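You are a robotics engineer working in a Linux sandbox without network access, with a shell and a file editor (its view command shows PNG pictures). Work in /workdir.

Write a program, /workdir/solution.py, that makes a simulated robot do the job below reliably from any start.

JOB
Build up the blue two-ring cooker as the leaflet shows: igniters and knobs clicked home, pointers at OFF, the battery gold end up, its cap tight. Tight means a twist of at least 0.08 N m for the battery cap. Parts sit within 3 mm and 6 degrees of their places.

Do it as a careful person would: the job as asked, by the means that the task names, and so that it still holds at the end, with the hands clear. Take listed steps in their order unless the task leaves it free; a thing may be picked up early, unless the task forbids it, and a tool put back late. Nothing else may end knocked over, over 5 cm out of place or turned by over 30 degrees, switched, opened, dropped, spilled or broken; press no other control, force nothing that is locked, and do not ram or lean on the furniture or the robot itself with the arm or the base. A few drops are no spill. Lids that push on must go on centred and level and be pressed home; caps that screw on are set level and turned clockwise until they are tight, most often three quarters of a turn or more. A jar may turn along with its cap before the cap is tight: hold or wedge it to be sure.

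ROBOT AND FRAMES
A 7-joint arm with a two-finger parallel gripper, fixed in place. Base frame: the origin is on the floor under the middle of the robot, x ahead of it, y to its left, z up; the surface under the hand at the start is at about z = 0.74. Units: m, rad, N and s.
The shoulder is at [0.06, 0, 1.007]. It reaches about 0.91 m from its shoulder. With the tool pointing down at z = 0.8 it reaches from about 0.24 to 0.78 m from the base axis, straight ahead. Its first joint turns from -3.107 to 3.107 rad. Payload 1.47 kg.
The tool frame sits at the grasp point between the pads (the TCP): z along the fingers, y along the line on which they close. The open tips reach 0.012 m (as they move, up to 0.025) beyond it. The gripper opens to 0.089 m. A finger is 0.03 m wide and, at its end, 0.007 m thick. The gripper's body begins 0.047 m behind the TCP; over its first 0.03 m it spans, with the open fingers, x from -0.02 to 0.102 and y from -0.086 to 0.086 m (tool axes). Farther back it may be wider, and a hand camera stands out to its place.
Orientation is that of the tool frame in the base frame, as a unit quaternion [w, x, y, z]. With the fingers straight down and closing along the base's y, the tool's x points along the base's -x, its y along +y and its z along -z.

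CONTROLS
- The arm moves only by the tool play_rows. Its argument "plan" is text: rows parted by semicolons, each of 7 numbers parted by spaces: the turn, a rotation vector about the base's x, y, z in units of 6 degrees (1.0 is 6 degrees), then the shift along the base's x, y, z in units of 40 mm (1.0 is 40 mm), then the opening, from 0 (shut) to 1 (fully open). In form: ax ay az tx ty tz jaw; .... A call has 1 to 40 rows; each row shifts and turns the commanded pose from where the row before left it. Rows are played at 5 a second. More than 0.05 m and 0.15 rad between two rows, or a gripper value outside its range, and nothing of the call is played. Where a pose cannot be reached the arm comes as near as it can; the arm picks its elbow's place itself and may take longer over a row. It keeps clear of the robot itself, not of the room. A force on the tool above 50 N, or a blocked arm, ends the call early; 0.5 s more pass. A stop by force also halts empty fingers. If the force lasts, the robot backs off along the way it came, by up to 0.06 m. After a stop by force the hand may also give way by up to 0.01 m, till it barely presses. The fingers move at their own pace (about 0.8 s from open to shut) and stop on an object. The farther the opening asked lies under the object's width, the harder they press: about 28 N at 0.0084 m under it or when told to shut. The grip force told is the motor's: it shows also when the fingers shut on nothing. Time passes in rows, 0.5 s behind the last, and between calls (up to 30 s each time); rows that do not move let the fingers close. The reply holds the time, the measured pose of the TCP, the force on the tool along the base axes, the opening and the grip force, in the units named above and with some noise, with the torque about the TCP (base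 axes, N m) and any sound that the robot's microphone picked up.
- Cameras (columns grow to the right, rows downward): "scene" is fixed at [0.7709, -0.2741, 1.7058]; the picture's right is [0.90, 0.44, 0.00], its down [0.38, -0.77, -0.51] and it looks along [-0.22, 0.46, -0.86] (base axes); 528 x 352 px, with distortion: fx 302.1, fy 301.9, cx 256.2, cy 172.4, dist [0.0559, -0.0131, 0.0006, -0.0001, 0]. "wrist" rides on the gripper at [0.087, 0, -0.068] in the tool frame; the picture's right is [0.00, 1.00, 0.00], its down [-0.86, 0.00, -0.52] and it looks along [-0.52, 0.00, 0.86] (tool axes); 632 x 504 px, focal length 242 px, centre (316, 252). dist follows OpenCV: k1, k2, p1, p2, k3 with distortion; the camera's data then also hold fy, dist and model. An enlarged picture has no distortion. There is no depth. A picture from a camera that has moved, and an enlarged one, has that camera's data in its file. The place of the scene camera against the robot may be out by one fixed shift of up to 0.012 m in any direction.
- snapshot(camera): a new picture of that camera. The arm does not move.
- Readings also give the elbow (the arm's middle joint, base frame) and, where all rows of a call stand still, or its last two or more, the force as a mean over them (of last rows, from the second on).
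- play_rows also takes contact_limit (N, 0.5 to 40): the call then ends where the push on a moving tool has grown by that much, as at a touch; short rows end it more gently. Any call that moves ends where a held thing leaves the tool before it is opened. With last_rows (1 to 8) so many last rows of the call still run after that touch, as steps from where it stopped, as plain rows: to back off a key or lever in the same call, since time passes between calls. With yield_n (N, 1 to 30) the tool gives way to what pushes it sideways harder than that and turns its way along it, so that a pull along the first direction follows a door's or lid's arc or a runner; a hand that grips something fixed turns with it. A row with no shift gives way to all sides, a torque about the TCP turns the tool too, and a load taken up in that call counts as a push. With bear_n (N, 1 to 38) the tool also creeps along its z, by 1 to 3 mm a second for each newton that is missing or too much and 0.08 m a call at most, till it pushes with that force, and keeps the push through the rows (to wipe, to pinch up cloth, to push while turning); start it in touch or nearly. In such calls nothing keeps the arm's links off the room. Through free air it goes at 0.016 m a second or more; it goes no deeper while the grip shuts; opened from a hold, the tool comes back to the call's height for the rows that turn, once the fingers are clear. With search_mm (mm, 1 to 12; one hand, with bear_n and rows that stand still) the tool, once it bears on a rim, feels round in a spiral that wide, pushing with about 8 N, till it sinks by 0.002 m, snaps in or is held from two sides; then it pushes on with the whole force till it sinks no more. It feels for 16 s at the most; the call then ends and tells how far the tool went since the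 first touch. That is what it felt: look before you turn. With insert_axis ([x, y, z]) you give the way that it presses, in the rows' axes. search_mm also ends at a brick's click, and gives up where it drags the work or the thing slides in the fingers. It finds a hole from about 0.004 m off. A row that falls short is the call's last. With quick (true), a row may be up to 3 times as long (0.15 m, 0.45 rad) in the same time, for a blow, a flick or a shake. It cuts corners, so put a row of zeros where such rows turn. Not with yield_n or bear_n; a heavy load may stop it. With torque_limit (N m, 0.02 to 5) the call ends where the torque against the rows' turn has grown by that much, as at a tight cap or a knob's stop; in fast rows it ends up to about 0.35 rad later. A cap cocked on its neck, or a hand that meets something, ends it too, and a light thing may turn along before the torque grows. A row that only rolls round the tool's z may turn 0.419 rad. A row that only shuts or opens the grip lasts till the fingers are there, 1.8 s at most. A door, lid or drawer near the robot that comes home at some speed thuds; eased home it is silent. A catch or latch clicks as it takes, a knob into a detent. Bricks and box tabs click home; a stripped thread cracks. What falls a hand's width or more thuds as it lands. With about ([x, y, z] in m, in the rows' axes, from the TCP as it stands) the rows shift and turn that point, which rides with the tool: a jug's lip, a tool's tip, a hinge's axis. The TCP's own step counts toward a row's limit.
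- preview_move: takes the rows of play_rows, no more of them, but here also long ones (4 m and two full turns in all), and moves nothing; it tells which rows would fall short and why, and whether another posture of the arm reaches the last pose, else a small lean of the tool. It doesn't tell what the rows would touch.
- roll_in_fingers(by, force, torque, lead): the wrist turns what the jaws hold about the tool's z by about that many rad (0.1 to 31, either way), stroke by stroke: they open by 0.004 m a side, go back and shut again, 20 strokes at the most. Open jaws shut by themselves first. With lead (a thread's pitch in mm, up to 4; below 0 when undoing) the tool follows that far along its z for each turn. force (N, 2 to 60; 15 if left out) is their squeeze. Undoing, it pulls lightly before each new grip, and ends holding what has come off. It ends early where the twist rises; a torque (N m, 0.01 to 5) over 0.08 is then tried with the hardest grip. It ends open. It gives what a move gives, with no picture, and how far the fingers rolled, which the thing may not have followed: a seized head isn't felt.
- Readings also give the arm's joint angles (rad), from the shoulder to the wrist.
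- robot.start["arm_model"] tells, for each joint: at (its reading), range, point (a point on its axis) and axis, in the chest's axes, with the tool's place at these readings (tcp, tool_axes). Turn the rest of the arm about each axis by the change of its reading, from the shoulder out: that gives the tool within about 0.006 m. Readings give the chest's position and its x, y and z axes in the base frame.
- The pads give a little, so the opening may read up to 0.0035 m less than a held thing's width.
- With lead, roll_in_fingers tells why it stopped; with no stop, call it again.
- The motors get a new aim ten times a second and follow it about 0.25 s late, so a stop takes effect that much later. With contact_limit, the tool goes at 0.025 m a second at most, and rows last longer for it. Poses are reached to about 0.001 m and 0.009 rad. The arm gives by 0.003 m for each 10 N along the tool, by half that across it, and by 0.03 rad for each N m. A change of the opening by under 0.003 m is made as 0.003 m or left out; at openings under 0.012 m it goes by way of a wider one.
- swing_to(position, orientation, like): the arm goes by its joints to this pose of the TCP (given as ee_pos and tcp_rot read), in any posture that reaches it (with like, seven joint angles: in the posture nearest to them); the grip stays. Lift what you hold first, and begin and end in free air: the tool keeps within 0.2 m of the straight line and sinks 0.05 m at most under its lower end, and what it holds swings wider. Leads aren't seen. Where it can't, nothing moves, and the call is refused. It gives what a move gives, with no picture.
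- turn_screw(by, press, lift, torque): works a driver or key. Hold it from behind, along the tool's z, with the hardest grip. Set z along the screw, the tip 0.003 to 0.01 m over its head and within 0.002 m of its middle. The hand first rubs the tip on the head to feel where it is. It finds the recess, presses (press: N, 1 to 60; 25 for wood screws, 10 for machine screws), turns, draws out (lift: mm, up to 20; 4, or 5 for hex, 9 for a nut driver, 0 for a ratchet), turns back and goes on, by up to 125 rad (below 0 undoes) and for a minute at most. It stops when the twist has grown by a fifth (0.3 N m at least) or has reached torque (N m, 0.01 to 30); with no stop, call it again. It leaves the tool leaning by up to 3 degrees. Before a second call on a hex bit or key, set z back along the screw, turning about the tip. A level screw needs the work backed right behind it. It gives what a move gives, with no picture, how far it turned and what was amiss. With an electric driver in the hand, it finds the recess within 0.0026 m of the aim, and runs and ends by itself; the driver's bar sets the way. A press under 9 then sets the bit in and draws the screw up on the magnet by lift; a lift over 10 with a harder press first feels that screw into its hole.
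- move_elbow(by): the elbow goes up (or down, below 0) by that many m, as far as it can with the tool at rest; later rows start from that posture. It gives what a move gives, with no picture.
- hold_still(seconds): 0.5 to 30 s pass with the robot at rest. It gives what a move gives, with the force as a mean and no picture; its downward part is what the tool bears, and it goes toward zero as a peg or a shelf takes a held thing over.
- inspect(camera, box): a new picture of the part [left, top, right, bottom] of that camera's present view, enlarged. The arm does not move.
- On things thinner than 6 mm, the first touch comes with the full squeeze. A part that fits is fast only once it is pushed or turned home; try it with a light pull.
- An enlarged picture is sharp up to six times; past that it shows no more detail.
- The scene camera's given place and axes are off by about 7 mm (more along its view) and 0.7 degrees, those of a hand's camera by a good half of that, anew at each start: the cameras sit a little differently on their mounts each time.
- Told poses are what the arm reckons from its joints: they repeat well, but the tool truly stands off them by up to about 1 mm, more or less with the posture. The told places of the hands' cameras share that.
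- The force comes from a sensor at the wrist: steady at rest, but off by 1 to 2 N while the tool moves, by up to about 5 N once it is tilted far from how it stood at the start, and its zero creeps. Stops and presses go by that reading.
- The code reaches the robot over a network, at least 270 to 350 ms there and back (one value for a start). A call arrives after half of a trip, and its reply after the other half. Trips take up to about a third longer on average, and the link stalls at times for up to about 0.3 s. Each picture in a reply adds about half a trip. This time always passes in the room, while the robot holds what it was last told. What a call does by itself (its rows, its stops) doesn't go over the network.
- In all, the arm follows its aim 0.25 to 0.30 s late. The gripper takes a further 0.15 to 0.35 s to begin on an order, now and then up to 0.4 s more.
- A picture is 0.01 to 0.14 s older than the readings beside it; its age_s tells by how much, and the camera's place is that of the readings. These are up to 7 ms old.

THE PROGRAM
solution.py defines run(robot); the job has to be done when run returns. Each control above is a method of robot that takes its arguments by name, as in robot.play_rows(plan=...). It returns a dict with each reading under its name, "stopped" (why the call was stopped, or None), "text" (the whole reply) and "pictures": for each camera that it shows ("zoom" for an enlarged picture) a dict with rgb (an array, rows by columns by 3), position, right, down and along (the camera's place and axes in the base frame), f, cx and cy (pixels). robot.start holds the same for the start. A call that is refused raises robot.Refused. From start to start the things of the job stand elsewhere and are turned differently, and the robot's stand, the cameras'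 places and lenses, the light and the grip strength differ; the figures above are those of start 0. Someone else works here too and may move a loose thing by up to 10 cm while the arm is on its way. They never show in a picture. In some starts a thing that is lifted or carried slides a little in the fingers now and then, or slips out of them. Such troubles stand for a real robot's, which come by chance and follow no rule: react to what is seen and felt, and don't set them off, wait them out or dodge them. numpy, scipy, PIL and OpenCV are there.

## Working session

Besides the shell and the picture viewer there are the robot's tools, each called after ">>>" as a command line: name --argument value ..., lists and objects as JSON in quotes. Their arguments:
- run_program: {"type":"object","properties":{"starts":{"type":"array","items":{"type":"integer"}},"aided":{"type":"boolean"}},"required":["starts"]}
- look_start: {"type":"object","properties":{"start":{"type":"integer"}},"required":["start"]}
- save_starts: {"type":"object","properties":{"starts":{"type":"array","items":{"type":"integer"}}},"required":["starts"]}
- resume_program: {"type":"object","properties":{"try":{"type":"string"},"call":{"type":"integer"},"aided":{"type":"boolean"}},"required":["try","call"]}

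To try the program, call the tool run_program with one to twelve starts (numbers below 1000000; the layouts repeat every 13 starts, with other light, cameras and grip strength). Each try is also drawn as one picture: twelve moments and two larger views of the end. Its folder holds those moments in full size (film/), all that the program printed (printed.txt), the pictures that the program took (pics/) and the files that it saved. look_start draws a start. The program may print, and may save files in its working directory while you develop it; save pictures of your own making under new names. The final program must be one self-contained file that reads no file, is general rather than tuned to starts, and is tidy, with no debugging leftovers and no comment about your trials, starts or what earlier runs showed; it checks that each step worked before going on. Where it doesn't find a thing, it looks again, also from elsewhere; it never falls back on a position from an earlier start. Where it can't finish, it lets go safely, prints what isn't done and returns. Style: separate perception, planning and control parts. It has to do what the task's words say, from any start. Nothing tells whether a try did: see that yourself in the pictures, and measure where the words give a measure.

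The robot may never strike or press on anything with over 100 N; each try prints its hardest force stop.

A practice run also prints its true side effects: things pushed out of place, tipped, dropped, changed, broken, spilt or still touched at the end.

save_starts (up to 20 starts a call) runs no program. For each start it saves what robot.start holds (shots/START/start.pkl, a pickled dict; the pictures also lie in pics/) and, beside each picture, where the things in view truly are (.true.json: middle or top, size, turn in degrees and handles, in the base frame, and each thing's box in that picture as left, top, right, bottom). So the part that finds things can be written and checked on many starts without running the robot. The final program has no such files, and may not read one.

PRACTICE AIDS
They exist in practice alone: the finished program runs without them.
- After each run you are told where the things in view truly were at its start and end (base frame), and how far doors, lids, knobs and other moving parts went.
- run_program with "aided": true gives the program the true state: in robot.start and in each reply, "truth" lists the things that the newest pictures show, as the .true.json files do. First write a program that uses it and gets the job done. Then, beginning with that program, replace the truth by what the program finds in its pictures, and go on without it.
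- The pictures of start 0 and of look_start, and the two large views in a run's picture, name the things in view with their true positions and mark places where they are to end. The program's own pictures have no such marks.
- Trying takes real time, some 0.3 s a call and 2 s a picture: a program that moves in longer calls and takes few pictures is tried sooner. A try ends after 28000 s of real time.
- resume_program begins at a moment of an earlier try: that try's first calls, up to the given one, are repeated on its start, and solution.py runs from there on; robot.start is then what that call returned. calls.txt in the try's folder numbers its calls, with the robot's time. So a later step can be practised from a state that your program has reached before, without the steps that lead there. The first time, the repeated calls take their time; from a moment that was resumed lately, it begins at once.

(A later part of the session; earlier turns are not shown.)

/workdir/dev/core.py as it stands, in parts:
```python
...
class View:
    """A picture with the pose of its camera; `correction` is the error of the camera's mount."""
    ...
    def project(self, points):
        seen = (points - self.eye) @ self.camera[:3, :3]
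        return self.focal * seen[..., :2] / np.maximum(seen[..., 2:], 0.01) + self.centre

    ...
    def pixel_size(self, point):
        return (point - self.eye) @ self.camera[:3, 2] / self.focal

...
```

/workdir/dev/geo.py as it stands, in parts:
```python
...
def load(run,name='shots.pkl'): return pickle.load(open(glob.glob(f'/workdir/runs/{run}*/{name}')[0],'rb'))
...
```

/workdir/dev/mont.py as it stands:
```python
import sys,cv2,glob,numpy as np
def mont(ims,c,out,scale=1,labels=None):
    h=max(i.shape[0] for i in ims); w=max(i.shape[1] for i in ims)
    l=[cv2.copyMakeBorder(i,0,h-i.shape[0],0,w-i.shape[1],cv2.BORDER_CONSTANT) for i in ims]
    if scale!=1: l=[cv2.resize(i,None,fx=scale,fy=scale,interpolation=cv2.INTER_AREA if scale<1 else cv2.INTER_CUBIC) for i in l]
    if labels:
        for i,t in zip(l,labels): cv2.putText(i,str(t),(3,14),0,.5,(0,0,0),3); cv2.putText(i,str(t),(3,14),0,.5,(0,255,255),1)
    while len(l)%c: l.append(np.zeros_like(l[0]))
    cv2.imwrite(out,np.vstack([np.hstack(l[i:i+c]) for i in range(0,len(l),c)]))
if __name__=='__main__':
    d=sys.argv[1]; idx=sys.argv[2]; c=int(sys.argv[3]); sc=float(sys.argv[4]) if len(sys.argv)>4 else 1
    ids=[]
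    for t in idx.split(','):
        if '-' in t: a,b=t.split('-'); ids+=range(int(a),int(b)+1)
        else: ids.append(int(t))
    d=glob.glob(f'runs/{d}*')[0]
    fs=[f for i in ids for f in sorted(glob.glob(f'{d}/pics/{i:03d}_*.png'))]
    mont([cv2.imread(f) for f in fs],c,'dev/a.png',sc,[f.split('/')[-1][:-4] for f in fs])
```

>>> run_program --starts '[1,2,3,4,5,6,7,8,9,10,11,12]' --aided true

```text
start 1: the program ran to its end; ended at 375 s after 186 calls; force stops 0; side effects: none; picture: runs/010_start1/film.png
truly, at the start (base frame, m): mixing tube middle [0.419, 0.469, 0.763], turned 104.0 degrees; large burner crown middle [0.146, 0.447, 0.761], turned -64.0 degrees; large burner cap middle [0.257, 0.426, 0.759], turned -45.0 degrees; round pan support middle [0.273, 0.625, 0.778], turned -108.0 degrees; mixing tube middle [0.701, -0.105, 0.763], turned 59.0 degrees; small burner crown middle [0.663, -0.149, 0.755], turned 36.0 degrees; small burner cap middle [0.61, 0.031, 0.759], turned -9.0 degrees; round pan support middle [0.837, 0.132, 0.779], turned -96.0 degrees; igniter battery middle [0.342, 0.24, 0.777], turned -2.0 degrees; spark igniter middle [0.233, 0.362, 0.756], turned 2.0 degrees; control knob middle [0.256, 0.281, 0.763], turned -3.0 degrees; spark igniter middle [0.518, 0.001, 0.744], turned -35.0 degrees; control knob middle [0.47, 0.047, 0.759], turned 147.0 degrees; battery cap middle [0.41, 0.069, 0.754], turned 145.0 degrees; two-ring cooker body middle [0.52, 0.28, 0.786], turned -45.0 degrees; birch plywood board middle [0.499, 0.258, 0.753], turned -45.0 degrees
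truly, at the end (base frame, m): mixing tube middle [0.419, 0.469, 0.763], turned 104.0 degrees; large burner crown middle [0.146, 0.447, 0.761], turned -64.0 degrees; large burner cap middle [0.257, 0.426, 0.759], turned -45.0 degrees; round pan support middle [0.273, 0.625, 0.778], turned -108.0 degrees; mixing tube middle [0.701, -0.105, 0.763], turned 59.0 degrees; small burner crown middle [0.663, -0.149, 0.755], turned 36.0 degrees; small burner cap middle [0.61, 0.031, 0.759], turned -9.0 degrees; round pan support middle [0.837, 0.132, 0.779], turned -96.0 degrees; igniter battery middle [0.342, 0.24, 0.777], turned -2.0 degrees; spark igniter middle [0.233, 0.362, 0.756], turned 2.0 degrees; control knob middle [0.256, 0.281, 0.763], turned -3.0 degrees; spark igniter middle [0.518, 0.001, 0.744], turned -35.0 degrees; control knob middle [0.47, 0.047, 0.759], turned 147.0 degrees; battery cap middle [0.41, 0.069, 0.754], turned 145.0 degrees; two-ring cooker body middle [0.52, 0.28, 0.786], turned -45.0 degrees; birch plywood board middle [0.499, 0.258, 0.753], turned -45.0 degrees
swing 1 find
cooker [454.76 213.84 804.53] -44.88801773062138 corr [ 1.   -0.57 -1.23] [0.34 0.15 0.04] miss 17 0.16940977344719388 0.6282852142077942
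swing 42 survey
posture drift [0.63 0.1  0.63 0.05 0.33 0.15 0.4 ] calls 186 clock 374.4 14

start 2: the program ran to its end; ended at 365 s after 193 calls; force stops 0; side effects: none; picture: runs/010_start2/film.png
truly, at the start (base frame, m): mixing tube middle [0.211, 0.443, 0.763], turned -145.0 degrees; large burner crown middle [0.15, 0.534, 0.757], turned 10.0 degrees; large burner cap middle [0.292, 0.462, 0.759], turned -45.0 degrees; round pan support middle [0.387, 0.63, 0.779], turned -90.0 degrees; mixing tube middle [0.725, -0.081, 0.763], turned 124.0 degrees; small burner crown middle [0.744, 0.055, 0.761], turned -18.0 degrees; small burner cap middle [0.679, 0.013, 0.759], turned 78.0 degrees; round pan support middle [0.844, 0.124, 0.779], turned -137.0 degrees; igniter battery middle [0.429, 0.231, 0.777], turned 47.0 degrees; spark igniter middle [0.267, 0.318, 0.744], turned -102.0 degrees; control knob middle [0.33, 0.286, 0.763], turned -153.0 degrees; spark igniter middle [0.571, 0.013, 0.744], turned -78.0 degrees; control knob middle [0.513, 0.074, 0.758], turned -30.0 degrees; battery cap middle [0.462, 0.189, 0.766], turned 56.0 degrees
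truly, at the end (base frame, m): mixing tube middle [0.211, 0.443, 0.763], turned -145.0 degrees; large burner crown middle [0.15, 0.534, 0.757], turned 10.0 degrees; large burner cap middle [0.292, 0.462, 0.759], turned -45.0 degrees; round pan support middle [0.387, 0.63, 0.779], turned -90.0 degrees; mixing tube middle [0.725, -0.081, 0.763], turned 124.0 degrees; small burner crown middle [0.744, 0.055, 0.761], turned -18.0 degrees; small burner cap middle [0.679, 0.013, 0.759], turned 78.0 degrees; round pan support middle [0.844, 0.124, 0.779], turned -137.0 degrees; igniter battery middle [0.429, 0.231, 0.777], turned 47.0 degrees; spark igniter middle [0.267, 0.318, 0.744], turned -102.0 degrees; control knob middle [0.33, 0.286, 0.763], turned -153.0 degrees; control knob middle [0.513, 0.074, 0.758], turned -30.0 degrees; battery cap middle [0.462, 0.189, 0.766], turned 56.0 degrees; two-ring cooker body middle [0.556, 0.315, 0.786], turned -45.0 degrees; birch plywood board middle [0.534, 0.293, 0.753], turned -45.0 degrees
swing 1 find
cooker [489.6  249.72 804.8 ] -44.95601612945271 corr [ 1.1  -1.24  4.21] [-0.28 -0.54 -0.22] miss 28 0.2181981630184042 0.6328163346343768
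posture drift [0.91 0.12 0.92 0.04 0.53 0.24 0.31] calls 193 clock 364.7 14

start 3: the program ran to its end; ended at 427 s after 200 calls; force stops 0; side effects: none; picture: runs/010_start3/film.png
truly, at the start (base frame, m): mixing tube middle [0.095, 0.421, 0.748], turned -133.0 degrees; large burner crown middle [0.369, 0.399, 0.761], turned -28.0 degrees; large burner cap middle [0.272, 0.343, 0.759], turned -45.0 degrees; round pan support middle [0.289, 0.553, 0.778], turned 1.0 degrees; mixing tube middle [0.772, -0.182, 0.748], turned -135.0 degrees; small burner crown middle [0.595, -0.134, 0.761], turned -109.0 degrees; small burner cap middle [0.629, -0.023, 0.759], turned -24.0 degrees; round pan support middle [0.813, 0.007, 0.779], turned 120.0 degrees; igniter battery middle [0.392, 0.121, 0.777], turned 76.0 degrees; spark igniter middle [0.217, 0.224, 0.744], turned 149.0 degrees; control knob middle [0.306, 0.14, 0.759], turned -117.0 degrees; spark igniter middle [0.546, -0.034, 0.756], turned 122.0 degrees; control knob middle [0.465, -0.004, 0.763], turned -130.0 degrees; battery cap middle [0.419, 0.082, 0.766], turned 112.0 degrees; two-ring cooker body middle [0.52, 0.209, 0.786], turned -45.0 degrees; birch plywood board middle [0.499, 0.187, 0.753], turned -45.0 degrees
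truly, at the end (base frame, m): mixing tube middle [0.095, 0.421, 0.748], turned -133.0 degrees; large burner crown middle [0.369, 0.399, 0.761], turned -28.0 degrees; large burner cap middle [0.272, 0.343, 0.759], turned -45.0 degrees; round pan support middle [0.289, 0.553, 0.778], turned 1.0 degrees; mixing tube middle [0.772, -0.182, 0.748], turned -135.0 degrees; small burner crown middle [0.595, -0.134, 0.761], turned -109.0 degrees; small burner cap middle [0.629, -0.023, 0.759], turned -24.0 degrees; round pan support middle [0.813, 0.007, 0.779], turned 120.0 degrees; igniter battery middle [0.392, 0.121, 0.777], turned 76.0 degrees; spark igniter middle [0.217, 0.224, 0.744], turned 149.0 degrees; control knob middle [0.306, 0.14, 0.759], turned -117.0 degrees; spark igniter middle [0.546, -0.034, 0.756], turned 122.0 degrees; control knob middle [0.465, -0.004, 0.763], turned -130.0 degrees; battery cap middle [0.419, 0.082, 0.766], turned 112.0 degrees
swing 1 find
cooker [454.38 143.   804.59] -45.017841046466195 corr [ 5.26  3.44 -8.52] [-0.15  0.15 -0.  ] miss 27 0.15643472169274494 0.46375697383178055
PREVIEW 66 would fall short: row 4 (row 4: the arm is stretched; short by 0.011 m and 0.035 rad; another posture of the arm reaches the last pose)
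swing 67 survey
posture drift [0.66 0.07 0.68 0.02 0.29 0.12 0.2 ] calls 200 clock 426.4 14

start 4: the program ran to its end; ended at 358 s after 196 calls; force stops 0; side effects: none; picture: runs/010_start4/film.png
truly, at the start (base frame, m): mixing tube middle [0.314, 0.539, 0.763], turned 40.0 degrees; large burner crown middle [0.124, 0.484, 0.761], turned 40.0 degrees; large burner cap middle [0.281, 0.458, 0.759], turned 138.0 degrees; round pan support middle [0.197, 0.646, 0.779], turned 167.0 degrees; mixing tube middle [0.784, 0.037, 0.763], turned -34.0 degrees; small burner crown middle [0.643, -0.01, 0.761], turned 12.0 degrees; small burner cap middle [0.634, 0.098, 0.759], turned -70.0 degrees; round pan support middle [0.808, 0.188, 0.779], turned -146.0 degrees; igniter battery middle [0.361, 0.276, 0.777], turned -45.0 degrees; spark igniter middle [0.273, 0.386, 0.756], turned -8.0 degrees; control knob middle [0.301, 0.336, 0.763], turned -70.0 degrees; spark igniter middle [0.572, 0.13, 0.756], turned 116.0 degrees; control knob middle [0.506, 0.113, 0.763], turned -150.0 degrees; battery cap middle [0.468, 0.178, 0.766], turned -64.0 degrees; two-ring cooker body middle [0.52, 0.351, 0.786], turned -45.0 degrees; birch plywood board middle [0.499, 0.329, 0.753], turned -45.0 degrees
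truly, at the end (base frame, m): mixing tube middle [0.314, 0.539, 0.763], turned 40.0 degrees; large burner crown middle [0.124, 0.484, 0.761], turned 40.0 degrees; large burner cap middle [0.281, 0.458, 0.759], turned 138.0 degrees; round pan support middle [0.197, 0.646, 0.779], turned 167.0 degrees; mixing tube middle [0.784, 0.037, 0.763], turned -34.0 degrees; small burner crown middle [0.643, -0.01, 0.761], turned 12.0 degrees; small burner cap middle [0.634, 0.098, 0.759], turned -70.0 degrees; round pan support middle [0.808, 0.188, 0.779], turned -146.0 degrees; igniter battery middle [0.361, 0.276, 0.777], turned -45.0 degrees; spark igniter middle [0.273, 0.386, 0.756], turned -8.0 degrees; control knob middle [0.301, 0.336, 0.763], turned -70.0 degrees; spark igniter middle [0.572, 0.13, 0.756], turned 116.0 degrees; control knob middle [0.506, 0.113, 0.763], turned -150.0 degrees; battery cap middle [0.468, 0.178, 0.766], turned -64.0 degrees
swing 1 find
cooker [455.07 284.48 804.35] -44.990589369469134 corr [ 0.33 -0.61 10.44] [-0.4   0.15  0.04] miss 17 0.18303299928372443 0.2888079333791679
swing 57 survey
posture drift [0.75 0.15 0.87 0.04 0.46 0.18 0.27] calls 196 clock 357.0 14

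start 5: the program ran to its end; ended at 381 s after 196 calls; force stops 0; side effects: none; picture: runs/010_start5/film.png
truly, at the start (base frame, m): mixing tube middle [0.178, 0.578, 0.763], turned 25.0 degrees; large burner crown middle [0.115, 0.523, 0.761], turned 17.0 degrees; large burner cap middle [0.274, 0.485, 0.759], turned -57.0 degrees; round pan support middle [0.328, 0.677, 0.779], turned -104.0 degrees; mixing tube middle [0.419, 0.246, 0.763], turned -139.0 degrees; small burner crown middle [0.751, -0.018, 0.761], turned 138.0 degrees; small burner cap middle [0.7, 0.075, 0.759], turned 12.0 degrees; round pan support middle [0.849, 0.159, 0.779], turned -3.0 degrees; igniter battery middle [0.321, 0.237, 0.747], turned 137.0 degrees; spark igniter middle [0.294, 0.419, 0.756], turned 15.0 degrees; control knob middle [0.271, 0.357, 0.763], turned 101.0 degrees; spark igniter middle [0.55, 0.032, 0.744], turned 152.0 degrees; control knob middle [0.452, 0.132, 0.758], turned -119.0 degrees; battery cap middle [0.371, 0.183, 0.754], turned 123.0 degrees; two-ring cooker body middle [0.52, 0.351, 0.786], turned -45.0 degrees; birch plywood board middle [0.499, 0.329, 0.753], turned -45.0 degrees
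truly, at the end (base frame, m): mixing tube middle [0.178, 0.578, 0.763], turned 25.0 degrees; large burner crown middle [0.115, 0.523, 0.761], turned 17.0 degrees; large burner cap middle [0.274, 0.485, 0.759], turned -57.0 degrees; round pan support middle [0.328, 0.677, 0.779], turned -104.0 degrees; mixing tube middle [0.419, 0.246, 0.763], turned -139.0 degrees; small burner crown middle [0.751, -0.018, 0.761], turned 138.0 degrees; small burner cap middle [0.7, 0.075, 0.759], turned 12.0 degrees; round pan support middle [0.849, 0.159, 0.779], turned -3.0 degrees; igniter battery middle [0.321, 0.237, 0.747], turned 137.0 degrees; control knob middle [0.271, 0.357, 0.763], turned 101.0 degrees; control knob middle [0.452, 0.132, 0.758], turned -119.0 degrees; battery cap middle [0.371, 0.183, 0.754], turned 123.0 degrees; two-ring cooker body middle [0.52, 0.351, 0.786], turned -45.0 degrees; birch plywood board middle [0.499, 0.329, 0.753], turned -45.0 degrees
swing 1 find
cooker [453.79 283.95 804.57] -45.09633583829122 corr [-2.68  1.66 -5.15] [-0.02 -0.36  0.25] miss 28 0.20424967946907976 0.5533081556651068
PREVIEW 69 would fall short: row 10, 13 (row 10: the arm is stretched; short by 0.005 m and 0.122 rad; another posture of the arm reaches the last pose)
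posture drift [0.63 0.06 0.64 0.02 0.51 0.08 0.48] calls 196 clock 379.9 14

start 6: the program ran to its end; ended at 426 s after 211 calls; force stops 0; side effects: none; picture: runs/010_start6/film.png
truly, at the start (base frame, m): mixing tube middle [0.266, 0.126, 0.751], turned -92.0 degrees; large burner crown middle [0.343, 0.332, 0.761], turned 6.0 degrees; large burner cap middle [0.383, 0.22, 0.759], turned -90.0 degrees; round pan support middle [0.517, 0.262, 0.779], turned 77.0 degrees; mixing tube middle [0.309, -0.432, 0.763], turned -113.0 degrees; small burner crown middle [0.304, -0.511, 0.755], turned -72.0 degrees; small burner cap middle [0.417, -0.349, 0.759], turned -94.0 degrees; round pan support middle [0.548, -0.43, 0.779], turned 72.0 degrees; igniter battery middle [0.244, -0.01, 0.747], turned -89.0 degrees; spark igniter middle [0.319, 0.202, 0.756], turned 77.0 degrees; control knob middle [0.304, 0.048, 0.763], turned 31.0 degrees; spark igniter middle [0.351, -0.334, 0.756], turned -28.0 degrees; control knob middle [0.3, -0.215, 0.763], turned -65.0 degrees; battery cap middle [0.3, -0.13, 0.766], turned -90.0 degrees
truly, at the end (base frame, m): mixing tube middle [0.266, 0.126, 0.751], turned -92.0 degrees; large burner crown middle [0.343, 0.332, 0.761], turned 6.0 degrees; large burner cap middle [0.383, 0.22, 0.759], turned -90.0 degrees; round pan support middle [0.517, 0.262, 0.779], turned 77.0 degrees; mixing tube middle [0.309, -0.432, 0.763], turned -113.0 degrees; small burner cap middle [0.417, -0.349, 0.759], turned -94.0 degrees; round pan support middle [0.548, -0.43, 0.779], turned 72.0 degrees; igniter battery middle [0.244, -0.01, 0.747], turned -89.0 degrees; spark igniter middle [0.319, 0.202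, 0.756], turned 77.0 degrees; control knob middle [0.304, 0.048, 0.763], turned 31.0 degrees; spark igniter middle [0.351, -0.334, 0.756], turned -28.0 degrees; control knob middle [0.3, -0.215, 0.763], turned -65.0 degrees; battery cap middle [0.3, -0.13, 0.766], turned -90.0 degrees; two-ring cooker body middle [0.466, -0.07, 0.786], turned -90.0 degrees; birch plywood board middle [0.435, -0.07, 0.753], turned -90.0 degrees
swing 1 find
swing 8 cal
swing 22 cal
cooker [372.54 -70.15 804.47] -89.94652800235228 corr [ 4.22  0.14 -7.28] [ 0.6  -0.25 -0.47] miss 22 0.24666513602997892 0.5102183210829759
swing 154 8:control knob
posture drift [0.56 0.08 0.59 0.03 0.36 0.12 0.19] calls 211 clock 425.7 14

start 7: the program ran to its end; ended at 368 s after 197 calls; force stops 0; side effects: none; picture: runs/010_start7/film.png
truly, at the start (base frame, m): mixing tube middle [0.397, 0.443, 0.763], turned 134.0 degrees; large burner crown middle [0.236, 0.375, 0.761], turned 34.0 degrees; large burner cap middle [0.363, 0.391, 0.759], turned -45.0 degrees; round pan support middle [0.316, 0.557, 0.778], turned -1.0 degrees; mixing tube middle [0.557, 0.106, 0.763], turned -135.0 degrees; small burner crown middle [0.818, -0.165, 0.761], turned -145.0 degrees; small burner cap middle [0.752, 0.02, 0.759], turned 93.0 degrees; round pan support middle [0.942, -0.018, 0.779], turned 113.0 degrees; igniter battery middle [0.425, 0.217, 0.777], turned 40.0 degrees; spark igniter middle [0.335, 0.325, 0.756], turned 79.0 degrees; control knob middle [0.388, 0.317, 0.763], turned 127.0 degrees; spark igniter middle [0.621, -0.046, 0.744], turned 51.0 degrees; control knob middle [0.588, 0.016, 0.763], turned 105.0 degrees; battery cap middle [0.534, 0.071, 0.766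], turned 31.0 degrees
truly, at the end (base frame, m): mixing tube middle [0.397, 0.443, 0.763], turned 134.0 degrees; large burner cap middle [0.363, 0.391, 0.759], turned -45.0 degrees; round pan support middle [0.316, 0.557, 0.778], turned -1.0 degrees; mixing tube middle [0.557, 0.106, 0.763], turned -135.0 degrees; small burner crown middle [0.818, -0.165, 0.761], turned -145.0 degrees; small burner cap middle [0.752, 0.02, 0.759], turned 93.0 degrees; round pan support middle [0.942, -0.018, 0.779], turned 113.0 degrees; igniter battery middle [0.425, 0.217, 0.777], turned 40.0 degrees; control knob middle [0.388, 0.317, 0.763], turned 127.0 degrees; spark igniter middle [0.621, -0.046, 0.744], turned 51.0 degrees; control knob middle [0.588, 0.016, 0.763], turned 105.0 degrees; battery cap middle [0.534, 0.071, 0.766], turned 31.0 degrees; two-ring cooker body middle [0.626, 0.245, 0.786], turned -45.0 degrees; birch plywood board middle [0.605, 0.223, 0.753], turned -45.0 degrees; leaflet middle [0.801, 0.471, 0.873], turned -37.0 degrees
swing 1 find
cooker [559.8  179.03 804.99] -45.0361171965027 corr [ 1.1   2.93 -4.11] [ 0.22 -0.01 -0.37] miss 30 0.2192283080767803 0.6125900695907666
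PREVIEW 81 would fall short: row 5, 6, 7, 8, 9 (row 5: the arm is stretched; short by 0.003 m and 0.052 rad; another posture of the arm reaches the last pose)
swing 83 1:round pan support
posture drift [0.69 0.15 0.71 0.05 0.8  0.15 0.43] calls 197 clock 367.9 14

start 8: the program ran to its end; ended at 369 s after 184 calls; force stops 0; side effects: none; picture: runs/010_start8/film.png
truly, at the start (base frame, m): mixing tube middle [0.258, 0.17, 0.748], turned -45.0 degrees; large burner crown middle [0.088, 0.445, 0.761], turned -79.0 degrees; large burner cap middle [0.221, 0.391, 0.759], turned -45.0 degrees; round pan support middle [0.264, 0.548, 0.779], turned 137.0 degrees; mixing tube middle [0.62, 0.098, 0.763], turned 155.0 degrees; small burner crown middle [0.615, -0.134, 0.761], turned -29.0 degrees; small burner cap middle [0.617, 0.011, 0.759], turned 58.0 degrees; round pan support middle [0.804, -0.016, 0.779], turned -58.0 degrees; igniter battery middle [0.343, 0.146, 0.777], turned -49.0 degrees; spark igniter middle [0.168, 0.242, 0.745], turned -121.0 degrees; control knob middle [0.244, 0.235, 0.763], turned -27.0 degrees; spark igniter middle [0.556, -0.007, 0.756], turned 84.0 degrees; control knob middle [0.474, -0.029, 0.758], turned 68.0 degrees; battery cap middle [0.445, 0.031, 0.766], turned 131.0 degrees
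truly, at the end (base frame, m): mixing tube middle [0.258, 0.17, 0.748], turned -45.0 degrees; large burner crown middle [0.088, 0.445, 0.761], turned -79.0 degrees; large burner cap middle [0.221, 0.391, 0.759], turned -45.0 degrees; round pan support middle [0.264, 0.548, 0.779], turned 137.0 degrees; small burner crown middle [0.615, -0.134, 0.761], turned -29.0 degrees; round pan support middle [0.804, -0.016, 0.779], turned -58.0 degrees; igniter battery middle [0.343, 0.146, 0.777], turned -49.0 degrees; spark igniter middle [0.168, 0.242, 0.745], turned -121.0 degrees; control knob middle [0.244, 0.235, 0.763], turned -27.0 degrees; control knob middle [0.474, -0.029, 0.758], turned 68.0 degrees; battery cap middle [0.445, 0.031, 0.766], turned 131.0 degrees; two-ring cooker body middle [0.485, 0.245, 0.786], turned -45.0 degrees; birch plywood board middle [0.463, 0.223, 0.753], turned -45.0 degrees
swing 1 find
cooker [418.88 177.38 804.63] -45.04567454416235 corr [ 4.24  0.98 -0.26] [-0.25 -0.16 -0.  ] miss 17 0.25935211752303095 0.4088763483867222
PREVIEW 51 would fall short: row 5 (row 5: the arm is stretched; short by 0.003 m and 0.105 rad; another posture of the arm reaches the last pose)
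swing 52 0:round pan support
posture drift [0.74 0.08 0.76 0.02 0.24 0.1  0.17] calls 184 clock 368.6 14

start 9: the program ran to its end; ended at 412 s after 199 calls; force stops 0; side effects: none; picture: runs/010_start9/film.png
truly, at the start (base frame, m): mixing tube middle [0.168, 0.404, 0.763], turned -126.0 degrees; large burner crown middle [0.238, 0.489, 0.761], turned 47.0 degrees; large burner cap middle [0.288, 0.398, 0.759], turned 21.0 degrees; round pan support middle [0.34, 0.629, 0.777], turned -9.0 degrees; mixing tube middle [0.578, -0.074, 0.748], turned 132.0 degrees; small burner crown middle [0.652, -0.112, 0.761], turned -72.0 degrees; small burner cap middle [0.617, 0.024, 0.759], turned -63.0 degrees; round pan support middle [0.723, 0.109, 0.779], turned 44.0 degrees; igniter battery middle [0.361, 0.205, 0.777], turned -45.0 degrees; spark igniter middle [0.242, 0.268, 0.744], turned -139.0 degrees; control knob middle [0.333, 0.24, 0.763], turned 114.0 degrees; spark igniter middle [0.552, 0.017, 0.756], turned 139.0 degrees; control knob middle [0.518, 0.056, 0.763], turned -57.0 degrees; battery cap middle [0.445, 0.12, 0.766], turned -45.0 degrees; two-ring cooker body middle [0.52, 0.28, 0.786], turned -45.0 degrees; birch plywood board middle [0.499, 0.258, 0.753], turned -45.0 degrees
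truly, at the end (base frame, m): mixing tube middle [0.168, 0.404, 0.763], turned -126.0 degrees; large burner crown middle [0.238, 0.489, 0.761], turned 47.0 degrees; large burner cap middle [0.288, 0.398, 0.759], turned 21.0 degrees; round pan support middle [0.34, 0.629, 0.777], turned -9.0 degrees; round pan support middle [0.723, 0.109, 0.779], turned 44.0 degrees; spark igniter middle [0.242, 0.268, 0.744], turned -139.0 degrees; two-ring cooker body middle [0.52, 0.28, 0.786], turned -45.0 degrees
swing 1 find
cooker [454.48 212.86 804.99] -45.07287245589476 corr [ 2.32 -0.47 -2.28] [-0.   -0.27 -0.14] miss 32 0.15082398124078736 0.5876594729331224
PREVIEW 190 would fall short: row 13, 14 (row 13: the arm is stretched; short by 0.006 m and 0.122 rad; another posture of the arm reaches the last pose)
swing 192 13:round pan support
posture drift [0.78 0.23 0.89 0.06 0.66 0.25 0.38] calls 199 clock 411.6 14

start 10: the program ran to its end; ended at 406 s after 186 calls; force stops 0; side effects: none; picture: runs/010_start10/film.png
truly, at the start (base frame, m): mixing tube middle [0.263, 0.205, 0.751], turned -129.0 degrees; large burner crown middle [0.334, 0.215, 0.761], turned 111.0 degrees; large burner cap middle [0.383, 0.083, 0.759], turned 102.0 degrees; round pan support middle [0.521, 0.138, 0.779], turned 86.0 degrees; mixing tube middle [0.286, -0.393, 0.763], turned 139.0 degrees; small burner crown middle [0.488, -0.611, 0.755], turned -74.0 degrees; small burner cap middle [0.342, -0.502, 0.759], turned -91.0 degrees; round pan support middle [0.51, -0.451, 0.779], turned 65.0 degrees; igniter battery middle [0.318, -0.081, 0.777], turned -81.0 degrees; spark igniter middle [0.28, 0.022, 0.756], turned 78.0 degrees; control knob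 middle [0.3, -0.025, 0.763], turned -115.0 degrees; spark igniter middle [0.253, -0.454, 0.745], turned 11.0 degrees; control knob middle [0.261, -0.307, 0.757], turned 91.0 degrees; battery cap middle [0.283, -0.211, 0.766], turned 103.0 degrees; two-ring cooker body middle [0.466, -0.17, 0.786], turned -90.0 degrees; birch plywood board middle [0.435, -0.17, 0.753], turned -90.0 degrees
truly, at the end (base frame, m): mixing tube middle [0.263, 0.205, 0.751], turned -129.0 degrees; large burner crown middle [0.334, 0.215, 0.761], turned 111.0 degrees; large burner cap middle [0.383, 0.083, 0.759], turned 102.0 degrees; round pan support middle [0.521, 0.138, 0.779], turned 86.0 degrees; mixing tube middle [0.286, -0.393, 0.763], turned 139.0 degrees; small burner crown middle [0.488, -0.611, 0.755], turned -74.0 degrees; small burner cap middle [0.342, -0.502, 0.759], turned -91.0 degrees; round pan support middle [0.51, -0.451, 0.779], turned 65.0 degrees; igniter battery middle [0.318, -0.081, 0.777], turned -81.0 degrees; spark igniter middle [0.28, 0.022, 0.756], turned 78.0 degrees; control knob middle [0.3, -0.025, 0.763], turned -115.0 degrees; spark igniter middle [0.253, -0.454, 0.745], turned 11.0 degrees; control knob middle [0.261, -0.307, 0.757], turned 91.0 degrees; battery cap middle [0.283, -0.211, 0.766], turned 103.0 degrees; two-ring cooker body middle [0.466, -0.17, 0.786], turned -90.0 degrees; birch plywood board middle [0.435, -0.17, 0.753], turned -90.0 degrees
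swing 1 find
cooker [ 371.83 -170.05  804.14] -89.7693615362491 corr [0.11 0.51 1.14] [ 0.09 -0.26 -0.51] miss 18 0.1745153807081141 0.4496055771966206
posture drift [0.93 0.23 0.94 0.05 0.72 0.39 0.4 ] calls 186 clock 405.3 14

start 11: the program ran to its end; ended at 433 s after 202 calls; force stops 0; side effects: none; picture: runs/010_start11/film.png
truly, at the start (base frame, m): mixing tube middle [0.552, 0.065, 0.763], turned -61.0 degrees; large burner crown middle [0.312, 0.222, 0.756], turned 84.0 degrees; large burner cap middle [0.433, 0.12, 0.759], turned -90.0 degrees; round pan support middle [0.6, 0.198, 0.779], turned 146.0 degrees; mixing tube middle [0.491, -0.508, 0.763], turned -35.0 degrees; small burner crown middle [0.492, -0.611, 0.755], turned 141.0 degrees; small burner cap middle [0.429, -0.505, 0.759], turned 40.0 degrees; round pan support middle [0.637, -0.544, 0.777], turned 24.0 degrees; igniter battery middle [0.333, -0.152, 0.777], turned -144.0 degrees; spark igniter middle [0.376, 0.032, 0.756], turned 37.0 degrees; control knob middle [0.334, -0.001, 0.763], turned 109.0 degrees; spark igniter middle [0.397, -0.417, 0.756], turned -83.0 degrees; control knob middle [0.339, -0.363, 0.763], turned -93.0 degrees; battery cap middle [0.35, -0.23, 0.766], turned -90.0 degrees; two-ring cooker body middle [0.516, -0.17, 0.786], turned -90.0 degrees
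truly, at the end (base frame, m): large burner crown middle [0.312, 0.222, 0.756], turned 84.0 degrees; round pan support middle [0.6, 0.198, 0.779], turned 146.0 degrees; round pan support middle [0.637, -0.544, 0.777], turned 24.0 degrees; igniter battery middle [0.333, -0.152, 0.777], turned -144.0 degrees; spark igniter middle [0.376, 0.032, 0.756], turned 37.0 degrees; control knob middle [0.334, -0.001, 0.763], turned 109.0 degrees; control knob middle [0.339, -0.363, 0.763], turned -93.0 degrees; battery cap middle [0.35, -0.23, 0.766], turned -90.0 degrees
swing 1 find
cooker [ 421.98 -169.66  804.3 ] -90.01330420506166 corr [ 4.71 -1.01  8.68] [ 0.   -0.1  -0.06] miss 27 0.19162139289494642 0.3861815606761746
swing 120 5:control knob
posture drift [0.56 0.31 0.85 0.07 0.79 0.36 0.46] calls 202 clock 432.1 14

start 12: the program ran to its end; ended at 329 s after 176 calls; force stops 0; side effects: none; picture: runs/010_start12/film.png
truly, at the start (base frame, m): mixing tube middle [0.387, 0.362, 0.763], turned 24.0 degrees; large burner crown middle [0.246, 0.383, 0.761], turned -71.0 degrees; large burner cap middle [0.327, 0.426, 0.759], turned -45.0 degrees; round pan support middle [0.4, 0.585, 0.779], turned 62.0 degrees; mixing tube middle [0.598, 0.056, 0.763], turned 142.0 degrees; small burner crown middle [0.81, -0.076, 0.761], turned 45.0 degrees; small burner cap middle [0.736, -0.033, 0.759], turned -33.0 degrees; round pan support middle [0.899, 0.1, 0.779], turned -95.0 degrees; igniter battery middle [0.395, 0.218, 0.777], turned 179.0 degrees; spark igniter middle [0.307, 0.342, 0.756], turned -21.0 degrees; control knob middle [0.338, 0.284, 0.763], turned 30.0 degrees; spark igniter middle [0.632, -0.06, 0.744], turned -56.0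 degrees; control knob middle [0.585, 0.002, 0.758], turned 70.0 degrees; battery cap middle [0.537, 0.099, 0.766], turned 12.0 degrees; two-ring cooker body middle [0.591, 0.28, 0.786], turned -45.0 degrees; birch plywood board middle [0.569, 0.258, 0.753], turned -45.0 degrees
truly, at the end (base frame, m): mixing tube middle [0.387, 0.362, 0.763], turned 24.0 degrees; large burner crown middle [0.246, 0.383, 0.761], turned -71.0 degrees; large burner cap middle [0.327, 0.426, 0.759], turned -45.0 degrees; round pan support middle [0.4, 0.585, 0.779], turned 62.0 degrees; mixing tube middle [0.598, 0.056, 0.763], turned 142.0 degrees; small burner crown middle [0.81, -0.076, 0.761], turned 45.0 degrees; small burner cap middle [0.736, -0.033, 0.759], turned -33.0 degrees; round pan support middle [0.899, 0.1, 0.779], turned -95.0 degrees; igniter battery middle [0.395, 0.218, 0.777], turned 179.0 degrees; spark igniter middle [0.307, 0.342, 0.756], turned -21.0 degrees; control knob middle [0.338, 0.284, 0.763], turned 30.0 degrees; spark igniter middle [0.632, -0.06, 0.744], turned -56.0 degrees; control knob middle [0.585, 0.002, 0.758], turned 70.0 degrees; battery cap middle [0.537, 0.099, 0.766], turned 12.0 degrees; two-ring cooker body middle [0.591, 0.28, 0.786], turned -45.0 degrees; birch plywood board middle [0.569, 0.258, 0.753], turned -45.0 degrees
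swing 1 find
cooker [524.72 213.34 805.69] -44.96571124841617 corr [ 0.04 -1.59  0.58] [-0.14  0.04 -0.34] miss 17 0.1479069176241477 0.44928949821534664
no view round pan support
posture drift [0.56 0.05 0.57 0.03 0.42 0.21 0.17] calls 176 clock 328.2 14
```

```bash
cd /workdir
cat > dev/data.py <<'E'
import sys,time,pickle,glob; sys.path.insert(0,'/workdir/dev')
from core import *
from mont import mont
np.set_printoptions(precision=2,suppress=True,linewidth=170)
def data(s):
    return pickle.load(open(f'/workdir/runs/{"009" if s==0 else "010"}_start{s}/data.pkl','rb')) if s<13 else pickle.load(open(glob.glob(f'/workdir/runs/*_start{s}/data.pkl')[0],'rb'))
def views(D,tag): return [View(p['pic'],D['correction']) for p in D['pics'] if p['tag']==tag]
def closeups(D,i): return views(D,f"{i}:{D['parts'][i]['name']}")
def bgr(v): return np.ascontiguousarray(v.rgb[...,::-1])
E
python3 - <<'E'
import sys; sys.path.insert(0,'/workdir/dev')
from data import *
rows=[]
for s in range(13):
    D=data(s); V=views(D,'survey'); row=[]
    for t in sorted(D['parts'],key=lambda t:t['name']):
        p=np.array(t['centre'])
        vs=sorted(V,key=lambda v:np.linalg.norm(v.project(p)-v.size/2))[:1]
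        for v in vs:
            h=max(0.03,t['size'][0]*.7)/v.pixel_size(p); u=v.project(p)
            M=np.array([[56/h,0,56-u[0]*56/h],[0,56/h,56-u[1]*56/h]])
            row.append(cv2.warpAffine(bgr(v),M,(112,112)))
    rows.append(np.hstack(row))
cv2.imwrite('dev/a.png',np.vstack(rows))
E
```

```text
(no output)
```

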